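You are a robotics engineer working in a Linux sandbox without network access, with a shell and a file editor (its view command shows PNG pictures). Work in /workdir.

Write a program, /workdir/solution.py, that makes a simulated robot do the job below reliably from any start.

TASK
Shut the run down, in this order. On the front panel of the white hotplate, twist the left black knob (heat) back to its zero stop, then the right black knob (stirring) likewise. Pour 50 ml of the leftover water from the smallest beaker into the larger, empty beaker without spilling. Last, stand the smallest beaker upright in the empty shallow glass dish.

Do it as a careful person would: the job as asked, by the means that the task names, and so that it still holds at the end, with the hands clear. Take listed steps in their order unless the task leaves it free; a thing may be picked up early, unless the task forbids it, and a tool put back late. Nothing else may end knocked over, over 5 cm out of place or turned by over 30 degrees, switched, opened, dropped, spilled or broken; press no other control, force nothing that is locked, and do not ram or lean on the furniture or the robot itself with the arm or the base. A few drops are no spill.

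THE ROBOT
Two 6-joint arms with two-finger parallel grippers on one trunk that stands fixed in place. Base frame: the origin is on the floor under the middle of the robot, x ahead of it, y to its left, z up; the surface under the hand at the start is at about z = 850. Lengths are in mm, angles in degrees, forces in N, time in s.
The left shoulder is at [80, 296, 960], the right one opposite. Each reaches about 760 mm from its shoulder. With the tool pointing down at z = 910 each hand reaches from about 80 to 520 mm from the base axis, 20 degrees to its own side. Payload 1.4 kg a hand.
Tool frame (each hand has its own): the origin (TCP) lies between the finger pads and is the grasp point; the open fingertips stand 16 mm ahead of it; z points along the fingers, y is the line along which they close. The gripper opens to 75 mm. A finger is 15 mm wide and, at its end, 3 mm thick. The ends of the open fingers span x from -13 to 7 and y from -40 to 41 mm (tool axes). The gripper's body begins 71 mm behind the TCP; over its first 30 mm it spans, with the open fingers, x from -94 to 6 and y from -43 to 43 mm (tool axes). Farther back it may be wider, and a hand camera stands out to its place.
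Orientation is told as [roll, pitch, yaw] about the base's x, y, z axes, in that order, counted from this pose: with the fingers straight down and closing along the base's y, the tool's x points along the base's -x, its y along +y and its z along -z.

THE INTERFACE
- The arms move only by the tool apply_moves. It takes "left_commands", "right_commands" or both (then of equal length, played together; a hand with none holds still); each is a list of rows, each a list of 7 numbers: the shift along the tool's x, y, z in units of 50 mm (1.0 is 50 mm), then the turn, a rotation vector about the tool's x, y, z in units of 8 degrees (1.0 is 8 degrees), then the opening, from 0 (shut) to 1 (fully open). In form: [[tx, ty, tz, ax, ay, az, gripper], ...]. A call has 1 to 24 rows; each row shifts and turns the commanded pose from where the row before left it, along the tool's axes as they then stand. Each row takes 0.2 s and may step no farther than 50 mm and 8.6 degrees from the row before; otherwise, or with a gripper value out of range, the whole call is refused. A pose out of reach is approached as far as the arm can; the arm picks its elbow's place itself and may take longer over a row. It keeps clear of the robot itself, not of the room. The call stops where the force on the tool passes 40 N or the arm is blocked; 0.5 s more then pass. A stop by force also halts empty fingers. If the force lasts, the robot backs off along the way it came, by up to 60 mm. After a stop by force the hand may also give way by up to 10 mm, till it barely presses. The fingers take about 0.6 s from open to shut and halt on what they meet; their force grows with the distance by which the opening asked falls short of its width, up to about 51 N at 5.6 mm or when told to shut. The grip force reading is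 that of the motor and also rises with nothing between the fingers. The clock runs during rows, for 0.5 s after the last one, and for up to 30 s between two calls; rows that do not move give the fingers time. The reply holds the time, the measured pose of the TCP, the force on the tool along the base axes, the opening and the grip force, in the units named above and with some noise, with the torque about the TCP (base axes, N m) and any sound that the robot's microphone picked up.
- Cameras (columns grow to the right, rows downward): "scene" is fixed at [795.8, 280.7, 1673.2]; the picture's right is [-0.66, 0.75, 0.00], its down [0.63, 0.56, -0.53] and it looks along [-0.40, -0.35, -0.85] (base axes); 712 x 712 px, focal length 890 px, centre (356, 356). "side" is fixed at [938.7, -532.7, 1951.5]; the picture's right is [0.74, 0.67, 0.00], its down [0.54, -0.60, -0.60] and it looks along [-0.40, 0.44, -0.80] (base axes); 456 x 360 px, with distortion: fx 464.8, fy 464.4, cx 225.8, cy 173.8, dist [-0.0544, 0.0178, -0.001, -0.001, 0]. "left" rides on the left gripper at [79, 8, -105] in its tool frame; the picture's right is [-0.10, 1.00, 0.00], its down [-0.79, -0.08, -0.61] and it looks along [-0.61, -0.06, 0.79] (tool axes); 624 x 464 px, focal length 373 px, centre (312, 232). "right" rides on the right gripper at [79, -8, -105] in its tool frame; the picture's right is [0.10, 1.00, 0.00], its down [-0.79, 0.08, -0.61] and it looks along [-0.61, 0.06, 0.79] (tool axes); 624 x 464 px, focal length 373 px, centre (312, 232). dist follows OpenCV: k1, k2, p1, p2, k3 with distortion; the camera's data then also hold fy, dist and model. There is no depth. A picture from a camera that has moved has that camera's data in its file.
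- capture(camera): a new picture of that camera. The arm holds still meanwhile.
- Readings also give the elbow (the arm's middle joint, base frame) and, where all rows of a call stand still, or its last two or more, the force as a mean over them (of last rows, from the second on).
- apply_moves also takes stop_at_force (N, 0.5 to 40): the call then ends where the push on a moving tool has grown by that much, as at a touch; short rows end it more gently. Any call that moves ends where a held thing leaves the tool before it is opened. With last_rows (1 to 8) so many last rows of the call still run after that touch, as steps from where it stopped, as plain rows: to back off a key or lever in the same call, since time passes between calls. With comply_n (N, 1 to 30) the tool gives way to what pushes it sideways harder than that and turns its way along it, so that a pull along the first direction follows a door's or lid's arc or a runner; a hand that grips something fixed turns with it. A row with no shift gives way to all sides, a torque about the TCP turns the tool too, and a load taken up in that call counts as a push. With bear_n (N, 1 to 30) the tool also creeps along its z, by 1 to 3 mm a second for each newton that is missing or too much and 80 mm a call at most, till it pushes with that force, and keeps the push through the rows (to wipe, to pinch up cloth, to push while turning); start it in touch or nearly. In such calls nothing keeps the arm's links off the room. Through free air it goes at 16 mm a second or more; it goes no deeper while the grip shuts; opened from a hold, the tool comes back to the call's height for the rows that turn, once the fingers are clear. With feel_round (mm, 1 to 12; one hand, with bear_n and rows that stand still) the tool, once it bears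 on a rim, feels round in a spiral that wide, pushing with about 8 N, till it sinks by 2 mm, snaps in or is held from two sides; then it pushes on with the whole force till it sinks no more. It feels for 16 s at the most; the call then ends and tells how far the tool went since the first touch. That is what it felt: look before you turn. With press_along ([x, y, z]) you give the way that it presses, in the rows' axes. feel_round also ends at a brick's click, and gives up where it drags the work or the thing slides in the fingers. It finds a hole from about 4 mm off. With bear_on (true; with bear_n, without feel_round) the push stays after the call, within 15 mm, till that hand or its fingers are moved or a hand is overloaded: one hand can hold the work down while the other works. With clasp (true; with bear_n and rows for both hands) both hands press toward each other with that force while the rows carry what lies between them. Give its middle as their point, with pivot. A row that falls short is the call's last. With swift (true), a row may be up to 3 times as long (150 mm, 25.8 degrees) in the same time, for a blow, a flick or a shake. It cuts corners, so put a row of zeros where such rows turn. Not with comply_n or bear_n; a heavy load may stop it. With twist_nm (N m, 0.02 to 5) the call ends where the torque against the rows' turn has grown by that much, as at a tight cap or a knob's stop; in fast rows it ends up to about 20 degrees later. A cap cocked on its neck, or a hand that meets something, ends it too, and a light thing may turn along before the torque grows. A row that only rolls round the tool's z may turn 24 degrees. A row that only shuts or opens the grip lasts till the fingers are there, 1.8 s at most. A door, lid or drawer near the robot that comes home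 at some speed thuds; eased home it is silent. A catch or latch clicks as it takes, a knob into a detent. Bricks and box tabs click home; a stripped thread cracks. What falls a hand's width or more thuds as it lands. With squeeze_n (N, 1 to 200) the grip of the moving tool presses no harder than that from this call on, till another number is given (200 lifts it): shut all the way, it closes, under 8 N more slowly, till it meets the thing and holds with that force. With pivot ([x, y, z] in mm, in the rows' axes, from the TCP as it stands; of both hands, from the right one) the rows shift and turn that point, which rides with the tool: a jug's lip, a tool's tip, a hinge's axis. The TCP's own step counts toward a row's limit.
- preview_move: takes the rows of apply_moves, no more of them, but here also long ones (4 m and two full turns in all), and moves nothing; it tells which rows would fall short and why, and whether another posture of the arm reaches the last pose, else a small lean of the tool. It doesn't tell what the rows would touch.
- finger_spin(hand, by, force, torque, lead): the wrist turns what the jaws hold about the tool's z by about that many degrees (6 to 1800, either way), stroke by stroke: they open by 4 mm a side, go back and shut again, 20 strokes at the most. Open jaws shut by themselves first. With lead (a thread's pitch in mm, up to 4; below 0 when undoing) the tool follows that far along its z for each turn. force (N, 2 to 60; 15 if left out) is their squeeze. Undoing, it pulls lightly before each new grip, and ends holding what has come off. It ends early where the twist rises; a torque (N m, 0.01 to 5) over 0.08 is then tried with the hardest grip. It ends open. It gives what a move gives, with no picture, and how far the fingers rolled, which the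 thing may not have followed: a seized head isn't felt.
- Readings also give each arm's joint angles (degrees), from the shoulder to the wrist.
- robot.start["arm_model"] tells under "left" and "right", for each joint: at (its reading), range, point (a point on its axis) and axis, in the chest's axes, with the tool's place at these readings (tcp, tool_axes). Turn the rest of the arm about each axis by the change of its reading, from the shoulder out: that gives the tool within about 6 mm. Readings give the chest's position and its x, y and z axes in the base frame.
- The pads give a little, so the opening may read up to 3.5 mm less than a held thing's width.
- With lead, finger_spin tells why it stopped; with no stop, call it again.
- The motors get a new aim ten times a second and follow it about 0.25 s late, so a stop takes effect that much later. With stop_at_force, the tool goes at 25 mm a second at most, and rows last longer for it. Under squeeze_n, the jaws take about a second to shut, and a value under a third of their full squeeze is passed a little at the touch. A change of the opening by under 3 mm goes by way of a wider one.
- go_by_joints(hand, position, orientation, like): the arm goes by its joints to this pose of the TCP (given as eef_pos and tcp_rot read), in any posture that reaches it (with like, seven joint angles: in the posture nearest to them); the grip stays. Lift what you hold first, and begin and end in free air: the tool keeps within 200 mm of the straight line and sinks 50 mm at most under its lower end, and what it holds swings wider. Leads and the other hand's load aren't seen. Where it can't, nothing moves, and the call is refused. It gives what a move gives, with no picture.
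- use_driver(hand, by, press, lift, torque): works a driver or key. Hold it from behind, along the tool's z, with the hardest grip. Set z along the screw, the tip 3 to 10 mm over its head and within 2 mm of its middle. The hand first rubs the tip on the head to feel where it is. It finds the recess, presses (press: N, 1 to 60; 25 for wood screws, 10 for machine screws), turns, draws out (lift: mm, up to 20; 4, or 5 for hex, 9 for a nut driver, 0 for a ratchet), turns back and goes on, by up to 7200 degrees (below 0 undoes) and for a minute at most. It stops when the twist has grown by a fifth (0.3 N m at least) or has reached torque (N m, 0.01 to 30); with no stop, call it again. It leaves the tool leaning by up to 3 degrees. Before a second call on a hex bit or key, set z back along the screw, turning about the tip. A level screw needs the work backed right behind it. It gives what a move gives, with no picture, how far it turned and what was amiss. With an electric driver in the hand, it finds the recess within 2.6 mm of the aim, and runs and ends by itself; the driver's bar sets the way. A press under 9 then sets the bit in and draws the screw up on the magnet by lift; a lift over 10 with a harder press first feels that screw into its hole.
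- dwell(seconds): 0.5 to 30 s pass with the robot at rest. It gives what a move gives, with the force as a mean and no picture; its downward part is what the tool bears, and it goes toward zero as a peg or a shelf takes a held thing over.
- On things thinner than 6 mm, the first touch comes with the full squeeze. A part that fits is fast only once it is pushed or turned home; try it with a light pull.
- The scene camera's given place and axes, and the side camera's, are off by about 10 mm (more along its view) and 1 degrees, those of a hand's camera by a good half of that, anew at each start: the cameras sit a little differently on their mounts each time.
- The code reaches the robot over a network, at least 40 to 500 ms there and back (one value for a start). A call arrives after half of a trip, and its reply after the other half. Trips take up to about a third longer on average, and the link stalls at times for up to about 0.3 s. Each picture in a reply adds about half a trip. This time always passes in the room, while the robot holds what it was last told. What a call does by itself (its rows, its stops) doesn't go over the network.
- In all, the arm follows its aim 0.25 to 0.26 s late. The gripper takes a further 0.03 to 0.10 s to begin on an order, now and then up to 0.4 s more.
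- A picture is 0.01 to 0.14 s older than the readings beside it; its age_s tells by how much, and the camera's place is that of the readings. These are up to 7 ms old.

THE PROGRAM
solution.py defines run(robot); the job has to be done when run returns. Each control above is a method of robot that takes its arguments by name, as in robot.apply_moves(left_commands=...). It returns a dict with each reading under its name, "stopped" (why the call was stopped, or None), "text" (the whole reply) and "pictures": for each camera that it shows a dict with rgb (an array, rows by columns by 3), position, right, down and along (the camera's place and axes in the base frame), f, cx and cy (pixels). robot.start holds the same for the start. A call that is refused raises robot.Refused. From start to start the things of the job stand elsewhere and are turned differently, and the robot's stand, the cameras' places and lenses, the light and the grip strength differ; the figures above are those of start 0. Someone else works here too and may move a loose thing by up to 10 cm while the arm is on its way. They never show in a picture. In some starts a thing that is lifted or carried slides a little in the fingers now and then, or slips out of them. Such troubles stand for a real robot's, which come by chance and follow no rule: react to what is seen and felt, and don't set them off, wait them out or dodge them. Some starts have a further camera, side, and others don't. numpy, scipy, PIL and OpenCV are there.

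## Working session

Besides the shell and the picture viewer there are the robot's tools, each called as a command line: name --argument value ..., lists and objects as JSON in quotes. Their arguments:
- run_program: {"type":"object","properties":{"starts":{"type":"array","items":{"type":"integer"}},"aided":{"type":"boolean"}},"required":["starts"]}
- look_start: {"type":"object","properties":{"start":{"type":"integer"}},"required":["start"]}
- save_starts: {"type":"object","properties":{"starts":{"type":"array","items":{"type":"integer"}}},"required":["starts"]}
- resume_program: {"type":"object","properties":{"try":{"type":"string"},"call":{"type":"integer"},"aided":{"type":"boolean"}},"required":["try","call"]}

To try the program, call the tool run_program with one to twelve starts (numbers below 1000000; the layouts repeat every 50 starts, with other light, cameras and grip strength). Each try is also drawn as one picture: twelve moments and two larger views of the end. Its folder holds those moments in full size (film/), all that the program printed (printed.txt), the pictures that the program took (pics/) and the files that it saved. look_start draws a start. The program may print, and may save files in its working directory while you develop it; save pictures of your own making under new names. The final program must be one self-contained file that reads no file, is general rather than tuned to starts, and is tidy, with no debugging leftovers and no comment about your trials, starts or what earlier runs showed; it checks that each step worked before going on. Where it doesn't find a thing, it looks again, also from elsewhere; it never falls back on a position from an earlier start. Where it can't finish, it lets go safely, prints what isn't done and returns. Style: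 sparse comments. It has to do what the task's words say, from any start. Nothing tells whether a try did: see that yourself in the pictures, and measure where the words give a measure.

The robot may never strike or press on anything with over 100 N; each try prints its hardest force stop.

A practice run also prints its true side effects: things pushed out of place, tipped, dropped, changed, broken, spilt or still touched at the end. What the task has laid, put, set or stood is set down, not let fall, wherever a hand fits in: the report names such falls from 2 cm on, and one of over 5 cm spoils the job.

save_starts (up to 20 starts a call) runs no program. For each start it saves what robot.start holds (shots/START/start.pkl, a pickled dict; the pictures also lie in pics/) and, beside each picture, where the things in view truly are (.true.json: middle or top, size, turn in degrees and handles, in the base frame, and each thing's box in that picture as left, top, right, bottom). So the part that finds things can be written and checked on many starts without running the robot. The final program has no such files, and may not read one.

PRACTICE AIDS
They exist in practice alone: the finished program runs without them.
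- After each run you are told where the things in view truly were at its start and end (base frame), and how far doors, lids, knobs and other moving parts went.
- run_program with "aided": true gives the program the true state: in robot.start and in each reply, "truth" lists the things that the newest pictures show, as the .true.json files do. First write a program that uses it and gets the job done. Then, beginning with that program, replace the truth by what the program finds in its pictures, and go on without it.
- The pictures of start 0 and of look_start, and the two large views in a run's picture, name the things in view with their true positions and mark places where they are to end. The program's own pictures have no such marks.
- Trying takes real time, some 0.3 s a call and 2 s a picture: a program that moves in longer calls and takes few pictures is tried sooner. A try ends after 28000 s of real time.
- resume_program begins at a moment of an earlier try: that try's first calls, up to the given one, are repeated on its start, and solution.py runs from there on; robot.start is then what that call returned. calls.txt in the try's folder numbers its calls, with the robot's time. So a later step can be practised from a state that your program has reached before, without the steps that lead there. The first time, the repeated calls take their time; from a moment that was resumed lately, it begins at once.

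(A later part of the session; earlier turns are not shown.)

```bash
cd /workdir && cat dev/p2.py dev/p3.py dev/tab.py; python dev/tab.py 2>/dev/null | head -60; cat runs/008_start52/printed.txt | cut -c1-220 | head -120
```

```text
exec(open('dev/off.py').read())
D=load(sys.argv[1]); L=D['log']
vs=[(i,mkview(e),e['truth']) for i,e in enumerate(L) if 'C' in e and e['cam']=='left']
p0=Panel.search([v for _,v,_ in vs[:2]])
ps=[p0.refined([v]) or p0 for _,v,_ in vs]
for h in (15,16,17,18,19):
    KNOB_HEIGHT=h; out=[]
    for (i,v,T),p in zip(vs,ps):
        for k,n in (('heat','heat knob'),('stirring','stirring speed knob')):
            a=p.read_knob(v,k); out.append(np.nan if a is None else a-T[n]['now'])
    print(h,np.array(out).round(0).astype(int).clip(-99,99), np.nanmedian(np.abs(out)))
ims=[];k=10;KNOB_HEIGHT=17
for (i,v,T),p in list(zip(vs,ps))[3:]:
    for s in (23,-23):
        a,b=np.meshgrid(np.arange(-13,13,1/k),np.arange(13,-13,-1/k))
        im=sample(v.rgb,p.pixels(v,np.stack([b,s-a,0*a+KNOB_HEIGHT],-1).reshape(-1,3))).reshape(260,260,3); im=(255*(im/255.)**(1/1.5)).astype(np.uint8).copy()
        cv2.circle(im,(130,130),2,(0,255,0)); cv2.putText(im,str(i),(5,20),0,.6,(0,255,0)); ims.append(cv2.resize(im,(180,180)))
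show(ims,10)
exec(open('dev/off.py').read())
np.set_printoptions(precision=2)
D=load('008_start52'); L=D['log']
vs=[(i,mkview(e)) for i,e in enumerate(L) if 'C' in e and e['cam']=='left']
p0=Panel.search([v for _,v in vs[:2]])
obs=[]
for i,v in vs:
    p=p0.refined([v]) or p0
    uv=p.pixels(v,p.BORDER); n=unit(p.pixels(v,p.BORDER+np.cross(UP,p.OUTWARD))-uv)[:,::-1]*[-1,1]
    st=span(5,.2)[:,None]; g=blur(v.gray,.8)
    rise=np.subtract(*(sample(g,uv[:,None]+n[:,None]*(st+d)) for d in(.5,-.5))); top=rise.argmax(1)
    good=(rise.max(1)>5)&(sample(v.free,uv)>.99)
    obs.append((v,p,uv+n*st[top],n,good))
    r=st[top,0]; print(i,p.origin,round(p.heading,2),[np.round(np.median(r[good&(p.OUTWARD@a>.5)]),1) for a in(-X,X,-Y,Y)],[int(sum(good&(p.OUTWARD@a>.5))) for a in(-X,X,-Y,Y)])
def res(z):
    out=[]
    for k,(v,p,e,n,good) in enumerate(obs):
        x=z[7+6*k:13+6*k]
        B=Panel.BORDER+Panel.OUTWARD*(abs(Panel.OUTWARD)@z[:3])[:,None]
        P=place(np.array([*z[4:6]+[615.5,163],915+z[6]]),turn(Y,-35-z[3]),B)
        out+= [np.sum((v.project(P,(v.C+x[:3],spin(x[3:])@v.M))-e)*n,1)[good]/.3,x/[.7,.7,.5,.15,.15,.15]]
    return np.concatenate(out)
s=least_squares(res,np.zeros(7+6*len(obs)),loss='cauchy'); print(s.x[:7]); print(s.x[7:].reshape(-1,6))
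import json,pickle,glob,numpy as np
for s in range(40):
    d=pickle.load(open(f'shots/{s}/start.pkl','rb'))
    T={}
    for f in glob.glob(f'shots/{s}/pics/*.true.json'):
        for t in json.load(open(f))['things']: T.setdefault(t['name'],t)
    g=lambda n,k:T.get(n,{}).get(k)
    i=lambda v:[int(x) for x in v] if v else None
    print(s,'H',i(g('heat knob','centre')),g('heat knob','now'),g('heat knob','axis'),'S',i(g('stirring speed knob','centre')),g('stirring speed knob','now'),'sb',i(g('small beaker','centre')),g('small beaker','yaw'),'mb',i(g('medium beaker','centre')),g('medium beaker','yaw'),'pd',i(g('petri dish','centre')))
print()
for s in range(40):
    d=pickle.load(open(f'shots/{s}/start.pkl','rb'))
    T={}
    for f in glob.glob(f'shots/{s}/pics/*.true.json'):
        for t in json.load(open(f))['things']: T.setdefault(t['name'],t)
    g=lambda n,k:T.get(n,{}).get(k)
    p=d['pictures']['scene']
    print(s,d['left_eef_pos'],d['right_eef_pos'],p['position'],p['along'].round(2),p['f'],p['rgb'].shape,g('small beaker','size'),g('medium beaker','size'),g('petri dish','size'),len(T), list(d['pictures'])[3:], d['pictures']['left']['f'])
0 H [664, 138, 922] 90.0 [0.57, 0.0, -0.82] S [664, 92, 922] 90.0 sb [510, -155, 886] -95.0 mb [529, -276, 898] 82.0 pd [511, -29, 857]
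1 H [714, 138, 922] 90.0 [0.57, 0.0, -0.82] S [714, 92, 922] 90.0 sb [572, -84, 886] 124.0 mb [612, -279, 898] 41.0 pd [467, 102, 857]
2 H [614, 188, 922] 90.0 [0.57, 0.0, -0.82] S [614, 142, 922] 90.0 sb [445, -19, 886] 65.0 mb [494, -251, 898] -166.0 pd [464, 204, 857]
3 H [614, 188, 922] 90.0 [0.57, 0.0, -0.82] S [614, 142, 922] 90.0 sb [406, -36, 886] -168.0 mb [455, -207, 898] -131.0 pd [418, 245, 857]
4 H [614, 238, 922] 90.0 [0.57, 0.0, -0.82] S [614, 192, 922] 90.0 sb [515, 14, 886] 37.0 mb [501, -197, 898] -64.0 pd [384, 56, 857]
5 H [714, 188, 922] 90.0 [0.57, 0.0, -0.82] S [714, 142, 922] 90.0 sb [544, -1, 886] 129.0 mb [613, -159, 898] 103.0 pd [514, 202, 857]
6 H [714, 188, 922] 90.0 [0.57, 0.0, -0.82] S [714, 142, 922] 90.0 sb [530, -64, 886] -139.0 mb [594, -173, 898] 58.0 pd [459, 72, 857]
7 H [664, 188, 922] 90.0 [0.57, 0.0, -0.82] S [664, 142, 922] 90.0 sb [480, -76, 886] 96.0 mb [512, -248, 898] 108.0 pd [535, 172, 857]
8 H [714, 238, 922] 90.0 [0.57, 0.0, -0.82] S [714, 192, 922] 90.0 sb [659, 74, 886] 132.0 mb [613, -181, 898] 125.0 pd [579, 282, 857]
9 H [714, 188, 922] 90.0 [0.57, 0.0, -0.82] S [714, 142, 922] 90.0 sb [525, -80, 886] 12.0 mb [513, -177, 898] -78.0 pd [601, 151, 857]
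10 H [614, 188, 922] 90.0 [0.57, 0.0, -0.82] S [614, 142, 922] 90.0 sb [466, -24, 886] -156.0 mb [450, -207, 898] 125.0 pd [524, 192, 857]
11 H [664, 138, 922] 90.0 [0.57, 0.0, -0.82] S [664, 92, 922] 90.0 sb [527, 32, 886] 8.0 mb [536, -228, 898] 105.0 pd [477, -80, 857]
12 H [664, 238, 922] 90.0 [0.57, 0.0, -0.82] S [664, 192, 922] 90.0 sb [590, 171, 886] 39.0 mb [481, -78, 898] -64.0 pd [418, 180, 857]
13 H [664, 138, 922] 90.0 [0.57, 0.0, -0.82] S [664, 92, 922] 90.0 sb [556, -86, 886] -24.0 mb [599, -244, 898] 159.0 pd [398, 67, 857]
14 H [714, 138, 922] 90.0 [0.57, 0.0, -0.82] S [714, 92, 922] 90.0 sb [520, -74, 886] -70.0 mb [621, -208, 898] 72.0 pd [514, 144, 857]
15 H [714, 238, 922] 90.0 [0.57, 0.0, -0.82] S [714, 192, 922] 90.0 sb [579, 17, 886] -78.0 mb [513, -96, 898] -96.0 pd [463, 194, 857]
16 H [664, 138, 922] 90.0 [0.57, 0.0, -0.82] S [664, 92, 922] 90.0 sb [543, -57, 886] 89.0 mb [471, -155, 898] 32.0 pd [548, 53, 857]
17 H [614, 188, 922] 90.0 [0.57, 0.0, -0.82] S [614, 142, 922] 90.0 sb [522, -1, 886] 90.0 mb [484, -94, 898] -58.0 pd [418, 83, 857]
18 H [664, 188, 922] 90.0 [0.57, 0.0, -0.82] S [664, 142, 922] 90.0 sb [570, 131, 886] 37.0 mb [472, -91, 898] -1.0 pd [420, 50, 857]
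19 H [664, 188, 922] 90.0 [0.57, 0.0, -0.82] S [664, 142, 922] 90.0 sb [590, 119, 886] -156.0 mb [574, -264, 898] -111.0 pd [392, 201, 857]
20 H [714, 188, 922] 90.0 [0.57, 0.0, -0.82] S [714, 142, 922] 90.0 sb [617, 112, 886] 24.0 mb [599, -110, 898] -52.0 pd [473, 210, 857]
21 H [664, 138, 922] 90.0 [0.57, 0.0, -0.82] S [664, 92, 922] 90.0 sb [511, -22, 886] -14.0 mb [556, -265, 898] -138.0 pd [382, -46, 857]
22 H [664, 188, 922] 90.0 [0.57, 0.0, -0.82] S [664, 142, 922] 90.0 sb [579, -85, 886] 42.0 mb [524, -194, 898] 71.0 pd [411, -31, 857]
23 H [664, 138, 922] 90.0 [0.57, 0.0, -0.82] S [664, 92, 922] 90.0 sb [488, -153, 886] 110.0 mb [536, -287, 898] -67.0 pd [427, 33, 857]
24 H [714, 188, 922] 90.0 [0.57, 0.0, -0.82] S [714, 142, 922] 90.0 sb [594, -46, 886] -63.0 mb [584, -215, 898] 34.0 pd [579, 93, 857]
25 H [614, 188, 922] 90.0 [0.57, 0.0, -0.82] S [614, 142, 922] 90.0 sb [469, -56, 886] -161.0 mb [431, -197, 898] -150.0 pd [368, 91, 857]
26 H [664, 138, 922] 90.0 [0.57, 0.0, -0.82] S [664, 92, 922] 90.0 sb [494, -144, 886] 115.0 mb [586, -41, 898] -175.0 pd [444, 18, 857]
27 H [714, 238, 922] 90.0 [0.57, 0.0, -0.82] S [714, 192, 922] 90.0 sb [631, 107, 886] 18.0 mb [638, -50, 898] -110.0 pd [440, 116, 857]
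28 H [664, 138, 922] 90.0 [0.57, 0.0, -0.82] S [664, 92, 922] 90.0 sb [573, 80, 886] 39.0 mb [513, -280, 898] 77.0 pd [461, -33, 857]
29 H [714, 188, 922] 90.0 [0.57, 0.0, -0.82] S [714, 142, 922] 90.0 sb [640, 16, 886] -14.0 mb [565, -127, 898] -174.0 pd [565, 190, 857]
30 H [664, 138, 922] 90.0 [0.57, 0.0, -0.82] S [664, 92, 922] 90.0 sb [481, -50, 886] 86.0 mb [512, -187, 898] -11.0 pd [578, 89, 857]
31 H [664, 188, 922] 90.0 [0.57, 0.0, -0.82] S [664, 142, 922] 90.0 sb [462, 0, 886] 90.0 mb [556, -139, 898] -72.0 pd [466, 126, 857]
32 H [714, 188, 922] 90.0 [0.57, 0.0, -0.82] S [714, 142, 922] 90.0 sb [603, 24, 886] 3.0 mb [598, -247, 898] 153.0 pd [439, 201, 857]
33 H [714, 188, 922] 90.0 [0.57, 0.0, -0.82] S [714, 142, 922] 90.0 sb [566, 114, 886] -86.0 mb [556, -144, 898] 106.0 pd [519, -9, 857]
34 H [664, 188, 922] 90.0 [0.57, 0.0, -0.82] S [664, 142, 922] 90.0 sb [552, -20, 886] 78.0 mb [489, -129, 898] -162.0 pd [446, 12, 857]
35 H [714, 188, 922] 90.0 [0.57, 0.0, -0.82] S [714, 142, 922] 90.0 sb [631, -36, 886] -49.0 mb [535, -99, 898] -104.0 pd [589, 225, 857]
36 H [664, 138, 922] 90.0 [0.57, 0.0, -0.82] S [664, 92, 922] 90.0 sb [579, 67, 886] -117.0 mb [486, -186, 898] -124.0 pd [460, 54, 857]
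37 H [664, 138, 922] 90.0 [0.57, 0.0, -0.82] S [664, 92, 922] 90.0 sb [583, 73, 886] 13.0 mb [518, -237, 898] -46.0 pd [414, 18, 857]
38 H [664, 188, 922] 90.0 [0.57, 0.0, -0.82] S [664, 142, 922] 90.0 sb [503, -15, 886] 163.0 mb [585, -168, 898] 34.0 pd [417, 132, 857]
39 H [664, 188, 922] 90.0 [0.57, 0.0, -0.82] S [664, 142, 922] 90.0 sb [503, -122, 886] 131.0 mb [594, -216, 898] -4.0 pd [448, 42, 857]

0 [387.1, 222.6, 886.8] [394.6, -298.6, 885.9] [ 795.8  280.7 1673.2] [-0.4  -0.35 -0.85] 890.4 (712, 712, 3) [56.0, 54.0, 71.0] [74.0, 72.0, 96.0] [88.0, 88.0, 14.0] 13 ['side'] 373.1
1 [306.0, 298.0, 885.5] [399.1, -302.8, 884.5] [ 887.1  322.7 1695.5] [-0.41 -0.38 -0.83] 839.9 (712, 712, 3) [56.0, 54.0, 71.0] [74.0, 72.0, 96.0] [88.0, 88.0, 14.0] 6 ['side'] 373.1
2 [397.0, 299.1, 885.6] [306.6, -300.2, 884.6] [ 502.9 -479.6 1676.4] [-0.12  0.57 -0.81] 725.5 (712, 712, 3) [56.0, 54.0, 71.0] [74.0, 72.0, 96.0] [88.0, 88.0, 14.0] 15 ['side'] 373.1
3 [397.2, 301.9, 884.7] [305.5, -299.3, 884.2] [ 873.8  -87.7 1691. ] [-0.59  0.15 -0.8 ] 883.8 (712, 712, 3) [56.0, 54.0, 71.0] [74.0, 72.0, 96.0] [88.0, 88.0, 14.0] 16 ['side'] 373.1
4 [393.5, 300.2, 893.1] [398.0, -302.7, 885.7] [ 940.6   83.9 1627.4] [-0.65 -0.06 -0.76] 789.5 (712, 712, 3) [56.0, 54.0, 71.0] [74.0, 72.0, 96.0] [88.0, 88.0, 14.0] 15 ['side'] 373.1
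5 [396.7, 300.3, 884.7] [397.2, -302.9, 884.4] [ 757.1 -448.  1671.4] [-0.27  0.56 -0.78] 859.5 (712, 712, 3) [56.0, 54.0, 71.0] [74.0, 72.0, 96.0] [88.0, 88.0, 14.0] 8 ['side'] 373.1
6 [393.2, 302.2, 890.9] [397.7, -302.5, 884.6] [ 750.6 -557.3 1551. ] [-0.3   0.7  -0.65] 818.6 (712, 712, 3) [56.0, 54.0, 71.0] [74.0, 72.0, 96.0] [88.0, 88.0, 14.0] 8 ['side'] 373.1
7 [398.0, 299.6, 886.1] [303.7, -298.1, 884.5] [ 616.2 -634.1 1541.5] [-0.21  0.74 -0.63] 768.7 (712, 712, 3) [56.0, 54.0, 71.0] [74.0, 72.0, 96.0] [88.0, 88.0, 14.0] 13 ['side'] 373.1
8 [397.0, 301.1, 886.1] [397.8, -300.9, 884.5] [ 866.9 -541.  1562.8] [-0.33  0.7  -0.64] 812.1 (712, 712, 3) [56.0, 54.0, 71.0] [74.0, 72.0, 96.0] [88.0, 88.0, 14.0] 8 ['side'] 373.1
9 [395.8, 297.1, 886.1] [397.2, -302.9, 884.2] [ 882.2  321.5 1683.2] [-0.44 -0.33 -0.83] 891.2 (712, 712, 3) [56.0, 54.0, 71.0] [74.0, 72.0, 96.0] [88.0, 88.0, 14.0] 7 ['side'] 373.1
10 [396.9, 297.2, 884.9] [304.3, -300.2, 884.3] [ 784.9 -596.3 1455.2] [-0.47  0.72 -0.52] 877.8 (712, 712, 3) [56.0, 54.0, 71.0] [74.0, 72.0, 96.0] [88.0, 88.0, 14.0] 14 ['side'] 373.1
11 [388.4, 221.5, 887.5] [399.1, -299.7, 885.9] [ 728.1 -531.8 1564.2] [-0.33  0.64 -0.7 ] 791.5 (712, 712, 3) [56.0, 54.0, 71.0] [74.0, 72.0, 96.0] [88.0, 88.0, 14.0] 13 ['side'] 373.1
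12 [394.9, 300.1, 887.7] [396.6, -302.9, 884.5] [ 838.1 -279.3 1695.5] [-0.41  0.47 -0.78] 978.1 (712, 712, 3) [56.0, 54.0, 71.0] [74.0, 72.0, 96.0] [88.0, 88.0, 14.0] 13 ['side'] 373.1
13 [385.2, 225.4, 891.0] [397.6, -297.8, 884.4] [ 799.3 -451.6 1631.4] [-0.35  0.53 -0.77] 727.5 (712, 712, 3) [56.0, 54.0, 71.0] [74.0, 72.0, 96.0] [88.0, 88.0, 14.0] 14 ['side'] 373.1
14 [303.1, 298.0, 890.6] [397.3, -299.8, 885.2] [ 555.1 -588.8 1643.3] [-0.09  0.68 -0.73] 843.2 (712, 712, 3) [56.0, 54.0, 71.0] [74.0, 72.0, 96.0] [88.0, 88.0, 14.0] 6 ['side'] 373.1
15 [398.0, 299.7, 884.9] [397.2, -300.4, 884.4] [ 552.1 -539.2 1661. ] [-0.09  0.71 -0.69] 955.1 (712, 712, 3) [56.0, 54.0, 71.0] [74.0, 72.0, 96.0] [88.0, 88.0, 14.0] 8 ['side'] 373.1
16 [388.1, 221.8, 885.5] [397.2, -298.3, 884.3] [ 788.9 -623.2 1445.5] [-0.39  0.76 -0.52] 859.0 (712, 712, 3) [56.0, 54.0, 71.0] [74.0, 72.0, 96.0] [88.0, 88.0, 14.0] 13 ['side'] 373.1
17 [397.8, 299.9, 885.5] [397.0, -299.8, 884.1] [ 229.  -422.8 1706.8] [ 0.16  0.54 -0.83] 684.4 (712, 712, 3) [56.0, 54.0, 71.0] [74.0, 72.0, 96.0] [88.0, 88.0, 14.0] 15 ['side'] 373.1
18 [399.5, 297.1, 885.6] [397.5, -302.4, 884.1] [  52.7 -568.6 1979.6] [ 0.28  0.52 -0.81] 978.1 (712, 712, 3) [56.0, 54.0, 71.0] [74.0, 72.0, 96.0] [88.0, 88.0, 14.0] 15 ['side'] 373.1
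[(np.float64(0.9791666666666666), array([ 6.2, -2. , -5.9])), (np.float64(0.953125), array([-13.5,   4.1,   7.7]))]
  [4] c14 look right  sure True score 180 jump [-3.4 -1.1 -1.4] [-1.1  1.3 -1.3] tcp [ 326.1 -273.9 1055.3]
  [5] c16 look right  sure True score 184 jump [-1.2 -0.3  0.4] [-0.1 -0.1  0.1] tcp [ 349.1 -100.9 1060.2]
  [6] c19 look left  sure True score 193 jump [-2.9 -0.  -0.8] [0.5 0.7 0.3] tcp [ 336.    80.8 1056.4]
  [7] c21 look left  sure True score 173 jump [-0.8 -0.2  0.5] [-0.1 -0.  -0.3] tcp [ 329.8  207.2 1061.8]
 survey larger beaker [ 491.5 -253.5] c 0.53 seen 2.55 err [-2.5 -2.5]
 survey small beaker [441.5 -21. ] c 0.63 seen 3.99 err [-3.5 -2. ]
 survey dish [460.  200.5] c 0.41 seen 2.90 err [-4.  -3.5]
panel score 0.9702295362949371
  panel (array([616.4, 162.4, 914.1]), np.float64(-0.0), array([-2.6, -2.6, -0.9])) 0.84
  [8] c22 look left  sure True score 175 jump [-0.2  0.  -0.2] [0. 0. 0.] tcp [ 329.6  207.4 1061.5]
  panel (array([614.8, 162.6, 915. ]), np.float64(-0.1), array([-4.2, -2.4,  0. ])) 0.98
 knob ('heat', np.float64(94.0)) ridge 0.42 true 90.0 90.0
 stroke ('left', np.float64(10.0), np.float64(55.0), np.float64(106.0))
  c23 t41.7 left rows 12 p [583.9 190.3 956.2] qerr [0.13, 0.26, -0.3, 0.19, -0.01, 0.34] bias [-0.   0.1 -0.1  0.   0.  -0.1] F [-3.8  0.1 -2. ] w 74.6 []
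  [9] c24 look left  sure True score 42 jump [ 0.8 -2.9 -1.9] [-0.1  0.3  0. ] tcp [584.5 187.3 954. ]
  panel (array([615.4, 163.6, 914.7]), np.float64(0.3), array([-3.6, -1.4, -0.3])) 0.88
  c25 t43.6 left rows 3 p [585.8 186.4 955.1] qerr [0.08, 0.08, 0.13, 0.13, 0.0, 0.2] bias [ 0.   0.2 -0.2  0.1  0.   0. ] F [-4.4  1.5 -0.9] w 39.6 []
  c26 t45.1 left rows 4 p [592.8 188.2 944.4] qerr [-0.12, 0.1, 0.21, -0.26, 0.08, 0.1] bias [ 0.   0.2 -0.2  0.1  0.   0. ] F [-4.5  0.3 -0.5] w 39.6 []
  c27 t46.2 left rows 2 p [593.5 188.9 943.3] qerr [-0.01, 0.1, -0.15, 0.35, 0.12, -0.12] bias [-0.   0.2 -0.2 -0.   0.1  0.1] F [ 1.1 -0.7  0.8] w 39.6 []
  [10] c28 look left  sure True score 58 jump [0.3 0.3 0.3] [ 0.  -0.  -0.1] tcp [593.7 189.1 943.6]
  panel (array([615.8, 163.5, 914.4]), np.float64(0.0), array([-3.2, -1.5, -0.6])) 0.8
  c29 t48.1 left rows 4 p [601.6 189.7 930.2] qerr [-0.04, -0.04, 0.18, -0.35, -0.09, 0.05] bias [-0.   0.3 -0.3  0.2  0.2 -0. ] F [-4.7  1.5 -0.6] w 39.6 []
  [11] c30 look left  sure True score 52 jump [-0.  -0.3 -0.9] [-0.1 -0.1 -0. ] tcp [601.6 189.3 929.6]
  panel (array([616. , 163.2, 914.1]), np.float64(0.2), array([-3. , -1.8, -0.9])) 0.58
  c31 t51.6 left rows 6 p [602.  188.8 929.3] qerr [0.05, -0.19, 0.44, -0.54, 0.38, 0.09] bias [-0.   0.3 -0.2  0.1  0.1 -0. ] F [-1.4  0.   1.3] w 22.4 []
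 gripped 22.4
  c32 t57.1 left rows 24 p [601.4 181.4 929.2] qerr [-0.17, -0.04, 0.05, 0.01, 0.2, 1.02] bias [-0.   0.3 -0.2  0.1  0.1 -0. ] F [-2.1 -0.9 -1.8] w 22.6 []
 turned heat left
  c33 t58.5 left rows 3 p [602.2 182.8 929.8] qerr [-0.17, -0.05, 0.11, -0.05, -0.42, 0.14] bias [-0.   0.3 -0.2  0.1  0.1 -0. ] F [-2.3  1.1 -1.8] w 39.6 []
  c34 t60.4 left rows 6 p [586.7 183.8 948.4] qerr [0.05, -0.94, 0.35, 0.02, -0.33, 0.0] bias [-0.   0.3 -0.2  0.1  0.1 -0. ] F [ 5.  -0.3 -0.1] w 39.6 []
  c35 t62.3 left rows 3 p [586.8 184.4 948. ] qerr [0.13, -0.93, 0.25, 0.14, -0.28, 0.06] bias [-0.  -0.1 -0.1  0.1 -0.  -0. ] F [0.1 0.2 0.6] w 74.6 []
  [12] c36 look left  sure True score 38 jump [-0.2  2.5  1. ] [0.1 0.2 0.1] tcp [586.4 187.1 948.8]
  panel (array([615.4, 161.9, 914.7]), np.float64(-0.4), array([-3.6, -3.1, -0.3])) 1.0
 knob ('heat', np.float64(10.0)) ridge 0.81 true -0.0 90.0
 stroke ('left', np.float64(0.0), np.float64(95.0), np.float64(22.0))
  c38 t70.0 left rows 27 p [585.9 188.9 951.4] qerr [0.19, -0.23, -0.24, -0.19, 0.31, -0.04] bias [-0.  -0.1 -0.1  0.1 -0.  -0. ] F [ 9.5 -3.3  0.8] w 74.6 []
  [13] c39 look left  sure True score 49 jump [-2.4  0.2  0.6] [ 0.3 -0.6  0.4] tcp [585.1 190.  952. ]
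  panel (array([615.6, 164.6, 917.5]), np.float64(-0.0), array([-3.4, -0.4,  2.5])) 0.7
  c40 t72.1 left rows 3 p [584.7 189.2 951.8] qerr [0.07, -0.28, -0.2, -0.31, 0.24, -0.02] bias [ 0.  -0.2 -0.1  0.   0.1 -0. ] F [ 2.4 -1.  -1.5] w 39.6 []
  c41 t73.5 left rows 4 p [597.2 189.6 951.6] qerr [0.02, 0.48, 0.05, 0.29, 0.08, 0.34] bias [ 0.  -0.2 -0.1  0.   0.1 -0. ] F [-9.3  2.4 -3. ] w 39.6 []
  c42 t74.7 left rows 2 p [595.7 191.3 948.6] qerr [0.01, 0.15, 0.18, -0.26, -0.4, -0.11] bias [ 0.1  0.  -0.1  0.1  0.1  0.1] F [-5.   1.8 -1.6] w 39.6 []
  c43 t75.7 left rows 2 p [595.9 190.1 945.7] qerr [0.07, -0.06, 0.07, -0.1, 0.21, 0.14] bias [ 0.1  0.1 -0.  -0.  -0.1  0. ] F [-7.1  2.1 -0.1] w 39.6 []
  [14] c44 look left  sure True score 39 jump [ 0.8 -1.7 -0.5] [-0.2  0.1 -0.3] tcp [596.  187.9 945.3]
  panel (array([615.8, 164.9, 916.1]), np.float64(-0.2), array([-3.2, -0.1,  1.1])) 0.6
  c45 t77.7 left rows 4 p [605.9 189.4 937.8] qerr [-0.08, 0.33, 0.31, 0.05, -0.06, -0.03] bias [ 0.1  0.1  0.  -0.1  0.   0.1] F [-3.3  1.6  0.5] w 39.6 []
  c46 t78.9 left rows 2 p [603.8 191.1 930.5] qerr [-0.03, 0.22, -0.96, 0.88, -0.24, -0.0] bias [ 0.1  0.2  0.2 -0.1 -0.   0.1] F [-2.6 -0.1  0.7] w 39.6 []
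  c47 t80.0 left rows 2 p [604.  190.2 932. ] qerr [-0.02, -0.27, 0.6, -0.84, 0.08, -0.01] bias [ 0.1  0.4 -0.5  0.5 -0.2  0.1] F [-6.   1.6 -1. ] w 39.6 []
  [15] c48 look left  sure True score 30 jump [ 0.3  0.3 -1. ] [-0.1  0.2  0.1] tcp [604.1 190.4 931. ]
  panel (array([616. , 165. , 915.4]), np.float64(-0.1), array([-3. , -0. ,  0.4])) 0.54
  c49 t83.5 left rows 6 p [604.2 189.6 930.6] qerr [0.02, -0.2, 0.44, -0.65, 0.52, 0.12] bias [ 0.   0.2 -0.1 -0.1 -0.1  0.1] F [ 1.5 -0.7  1.4] w 22.6 []
 gripped 22.6
  c50 t85.7 left rows 7 p [603.1 189.  930.2] qerr [-0.1, -0.04, -0.02, -0.26, 0.3, 0.54] bias [ 0.   0.2 -0.1 -0.1 -0.1  0.1] F [-5.3  0.5 -0.4] w 22.8 []
 turned heat left
  c51 t88.0 left rows 3 p [602.9 187.7 930.6] qerr [-0.22, -0.02, 0.05, -0.33, 0.35, 0.6] bias [ 0.   0.2 -0.1 -0.1 -0.1  0.1] F [ 1.  -0.2  0.1] w 39.8 []
  c52 t89.9 left rows 6 p [586.  187.2 949.2] qerr [0.02, -0.69, 0.03, 0.08, 0.19, -0.1] bias [ 0.   0.2 -0.1 -0.1 -0.1  0.1] F [ 7.  -1.7  1. ] w 39.8 []
  c53 t92.2 left rows 3 p [586.3 188.  948.8] qerr [0.13, -0.7, -0.05, 0.19, 0.24, -0.01] bias [ 0.1 -0.1 -0.1 -0.  -0.   0.1] F [0.8 0.1 1. ] w 74.6 []
  [16] c54 look left  sure True score 56 jump [0.8 1.3 0.1] [0.  0.2 0. ] tcp [586.9 189.4 948.6]
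  panel (array([615.6, 164.4, 915.3]), np.float64(-0.2), array([-3.4, -0.6,  0.3])) 0.94
 knob ('heat', np.float64(-8.0)) ridge 0.89 true 0.0 90.0
  [17] c55 look left  sure True score 55 jump [0.2 0.1 0.1] [-0.  0.  0.] tcp [587.1 189.5 948.7]
  panel (array([615.6, 164.6, 915.4]), np.float64(-0.2), array([-3.4, -0.4,  0.4])) 0.92
 knob ('stirring', np.float64(94.0)) ridge 0.35 true 0.0 90.0
 stroke ('left', np.float64(10.0), np.float64(55.0), np.float64(106.0))
  c56 t95.4 left rows 6 p [584.3 145.5 952.2] qerr [0.08, -0.16, -0.4, 0.27, 0.04, -0.08] bias [ 0.1 -0.1 -0.1 -0.  -0.   0.1] F [11.2 -4.2  1.5] w 74.6 []
  [18] c57 look left  sure True score 50 jump [ 0.3  0.4 -0.2] [0.2 0.2 0.2] tcp [584.7 146.4 951.4]
  panel (array([615.8, 163.3, 914.3]), np.float64(0.1), array([-3.2, -1.7, -0.7])) 0.96
  c58 t97.4 left rows 3 p [584.7 146.3 951.3] qerr [0.08, -0.19, -0.36, 0.26, 0.04, -0.29] bias [ 0.1 -0.2 -0.2  0.1 -0.   0. ] F [ 3.4 -0.4  0.8] w 39.8 []
  c59 t98.9 left rows 4 p [592.3 142.8 946.8] qerr [-0.09, 0.47, 0.22, -0.54, -0.02, -0.24] bias [ 0.1 -0.2 -0.2  0.1 -0.   0. ] F [-4.9  1.8 -0.7] w 39.8 []
  c60 t100.0 left rows 2 p [594.6 144.1 946.4] qerr [0.08, 0.44, -0.12, 0.33, -0.05, 0.17] bias [ 0.   0.  -0.1 -0.1 -0.  -0.1] F [0.8 0.  1.4] w 39.8 []
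  c61 t101.0 left rows 2 p [592.6 142.3 941.5] qerr [-0.11, 0.0, -0.09, -0.02, 0.01, -0.38] bias [ 0.1  0.3 -0.2  0.1 -0.1  0.1] F [-4.4  2.5  0. ] w 39.8 []
  c62 t102.1 left rows 2 p [594.1 144.4 942.5] qerr [0.14, -0.04, 0.13, -0.09, 0.11, 0.22] bias [ 0.   0.3 -0.3  0.1 -0.1 -0.2] F [-5.5  2.  -2.1] w 39.8 []
  [19] c63 look left  sure True score 67 jump [ 1.1 -3.1 -1.6] [-0.3 -0.2 -0.4] tcp [594.7 140.3 941.7]
  panel (array([617.1, 161.7, 912.4]), np.float64(-0.1), array([-1.9, -3.3, -2.6])) 0.92
  c64 t104.2 left rows 5 p [603.1 140.  927.4] qerr [-0.1, -0.11, 0.08, -0.05, 0.36, 0.23] bias [ 0.1  0.3 -0.2  0.   0.  -0. ] F [-5.9  1.8 -1. ] w 39.8 []
  c65 t105.3 left rows 2 p [604.6 141.6 929.2] qerr [-0.03, -0.04, 0.13, 0.26, -0.21, -0.16] bias [ 0.1  0.3 -0.2 -0.   0.2  0. ] F [ 1.7 -0.4  0.7] w 39.8 []
  c66 t106.4 left rows 2 p [602.7 141.7 926.7] qerr [0.0, -0.1, 0.0, -0.19, 0.2, 0.17] bias [ 0.1  0.2 -0.1  0.2  0.  -0.1] F [ 3.6 -1.3  1. ] w 39.8 []
  c67 t107.5 left rows 2 p [603.3 142.2 926.3] qerr [-0.03, -0.08, -0.3, 0.38, -0.28, -0.3] bias [ 0.1  0.2 -0.1  0.   0.2  0.1] F [ 4.3 -1.4  0.7] w 39.8 []
  c68 t108.5 left rows 2 p [602.9 141.3 930. ] qerr [-0.05, -0.09, 0.75, -0.95, 0.09, 0.06] bias [ 0.   0.1 -0.3  0.3 -0.  -0.2] F [-0.2 -0.1  0.6] w 39.8 []
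  [20] c69 look left  sure True score 54 jump [-0.2  0.4 -0. ] [0.  0.2 0. ] tcp [602.6 141.8 929.7]
  panel (array([617. , 162.1, 912.5]), np.float64(0.0), array([-2. , -2.9, -2.5])) 0.8
  c70 t112.1 left rows 6 p [602.4 141.4 929.6] qerr [-0.06, -0.1, 0.79, -1.04, 0.23, 0.12] bias [ 0.   0.1  0.2 -0.4  0.  -0.1] F [ 1.2 -1.3  0.7] w 22.3 []
 gripped 22.3
  c71 t117.7 left rows 24 p [602.5 136.4 928.9] qerr [-0.07, 0.09, 0.07, -0.07, -0.13, 1.25] bias [ 0.   0.1  0.2 -0.4  0.  -0.1] F [-3.9  1.5 -1. ] w 22.4 []
 turned stirring left
  c72 t119.1 left rows 3 p [602.6 136.1 929.3] qerr [-0.09, 0.09, 0.15, -0.26, -0.21, 0.4] bias [ 0.   0.1  0.2 -0.4  0.  -0.1] F [-2.1  1.4 -1.4] w 40.5 []
  c73 t121.0 left rows 6 p [585.9 136.6 947. ] qerr [0.02, -0.72, -0.12, 0.23, -0.17, -0.05] bias [ 0.   0.1  0.2 -0.4  0.  -0.1] F [ 6.1 -1.1  0.6] w 40.5 []
  c74 t123.1 left rows 3 p [586.1 137.1 946.5] qerr [0.07, -0.81, -0.05, 0.17, -0.18, -0.04] bias [ 0.  -0.2  0.2 -0.3 -0.  -0.1] F [-1.2  0.5 -0.5] w 75.0 []
  [21] c75 look left  sure True score 42 jump [-0.5  2.5  2.2] [ 0.1 -0.1  0.1] tcp [585.5 139.8 949. ]
  panel (array([615.8, 161.6, 914.8]), np.float64(-0.3), array([-3.2, -3.4, -0.2])) 0.88
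 knob ('stirring', np.float64(14.0)) ridge 0.49 true 0.0 -0.0
 stroke ('left', np.float64(0.0), np.float64(100.0), np.float64(26.0))
  c77 t131.1 left rows 28 p [587.1 141.5 952.1] qerr [0.09, -0.34, -0.03, -0.16, 0.26, 0.11] bias [ 0.  -0.2  0.2 -0.3 -0.  -0.1] F [-1.4  0.7 -1. ] w 75.0 []
  [22] c78 look left  sure True score 69 jump [-0.3  1.2 -0.6] [0.  0.  0.3] tcp [587.2 143.  951.6]
  panel (array([616.3, 164.2, 915.8]), np.float64(-0.1), array([-2.7, -0.8,  0.8])) 0.8
  c79 t133.0 left rows 3 p [587.3 143.  952. ] qerr [0.09, -0.35, 0.09, -0.25, 0.26, 0.12] bias [ 0.  -0.4  0.2 -0.3  0.1 -0.1] F [ 5.5 -2.7  1.2] w 40.0 []
  c80 t134.5 left rows 4 p [597.3 144.2 949.9] qerr [0.11, 0.46, 0.2, -0.1, 0.07, 0.04] bias [ 0.  -0.4  0.2 -0.3  0.1 -0.1] F [-6.1  2.4 -1. ] w 40.0 []
  c81 t135.7 left rows 2 p [597.  142.2 948.3] qerr [-0.08, 0.48, -0.26, 0.47, 0.12, 0.16] bias [ 0.1 -0.2  0.3 -0.4  0.1 -0.1] F [ 0.2 -0.9  1.7] w 40.0 []
  c82 t136.8 left rows 2 p [596.  145.3 944.7] qerr [0.1, 0.1, -0.11, -0.13, -0.15, -0.26] bias [ 0.   0.1  0.1 -0.   0.2  0. ] F [-4.9  1.2 -0.6] w 40.0 []
  c83 t137.9 left rows 2 p [597.  141.9 945. ] qerr [-0.11, -0.1, 0.21, -0.03, 0.16, 0.27] bias [ 0.1  0.2  0.  -0.1  0.1 -0.1] F [-5.2  2.7 -1.1] w 40.0 []
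  c84 t139.0 left rows 2 p [597.4 145.3 944.4] qerr [0.12, -0.08, -0.04, 0.18, -0.28, 0.0] bias [ 0.   0.1  0.2 -0.1  0.2  0. ] F [ 4.4 -2.8  0.6] w 40.0 []
  [23] c85 look left  sure True score 50 jump [-0.2 -2.  -1.1] [-0.2  0.  -0.3] tcp [596.8 142.7 943.5]
  panel (array([616.5, 164.5, 915. ]), np.float64(0.4), array([-2.5, -0.5, -0. ])) 0.74
  c86 t140.9 left rows 4 p [605.2 144.2 932.3] qerr [-0.02, 0.1, -0.03, -0.09, -0.13, -0.05] bias [ 0.1  0.1  0.1 -0.  -0.   0. ] F [-6.1  2.  -0.9] w 40.0 []
  [24] c87 look left  sure False score 29 jump [0. 0. 0.] [0. 0. 0.] tcp [605.2 144.2 932.3]
  panel (array([616.5, 164.7, 914.4]), np.float64(0.3), array([-2.5, -0.3, -0.6])) 0.72
  c88 t144.6 left rows 6 p [604.6 144.9 930.6] qerr [0.04, -0.24, 0.46, -0.76, -0.03, -0.35] bias [ 0.1  0.1  0.1 -0.1 -0.1  0. ] F [-2.  -0.7  1.1] w 22.4 []
 gripped 22.4
  c89 t146.9 left rows 8 p [603.1 143.6 929.9] qerr [-0.11, 0.15, -0.27, -0.31, 0.17, 1.14] bias [ 0.1  0.1  0.1 -0.1 -0.1  0. ] F [-6.1  2.6  0.9] w 22.6 []
 turned stirring left
  c90 t149.2 left rows 3 p [602.8 142.5 930.2] qerr [-0.24, 0.26, -0.44, -0.17, 0.14, 1.35] bias [ 0.1  0.1  0.1 -0.1 -0.1  0. ] F [ 0.4  0.1 -0.4] w 39.6 []
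  c91 t151.1 left rows 6 p [585.  142.1 948.3] qerr [0.03, -0.41, -0.51, 0.36, 0.27, -0.05] bias [ 0.1  0.1  0.1 -0.1 -0.1  0. ] F [ 7.8 -1.8  1.1] w 39.6 []
  c92 t153.4 left rows 3 p [585.3 142.8 948. ] qerr [0.1, -0.44, -0.52, 0.4, 0.26, -0.06] bias [ 0.1 -0.  -0.1  0.1  0.   0. ] F [-0.7  0.6 -0.1] w 74.6 []
  [25] c93 look left  sure True score 57 jump [1.2 0.4 1. ] [ 0.3  0.  -0.1] tcp [586.4 143.6 948.5]
  panel (array([616.4, 163.4, 915.1]), np.float64(-0.1), array([-2.6, -1.6,  0.1])) 0.84
 knob ('stirring', np.float64(-4.0)) ridge 1.00 true 0.0 0.1
  c94 t157.8 left rows 15 p [ 320.6  219.7 1066.4] qerr [-0.17, -0.07, 0.22, 0.04, -0.26, -0.08] bias [ 0.1 -0.  -0.1  0.1  0.   0. ] F [ 2.2 -0.2  1.5] w 74.6 []
```

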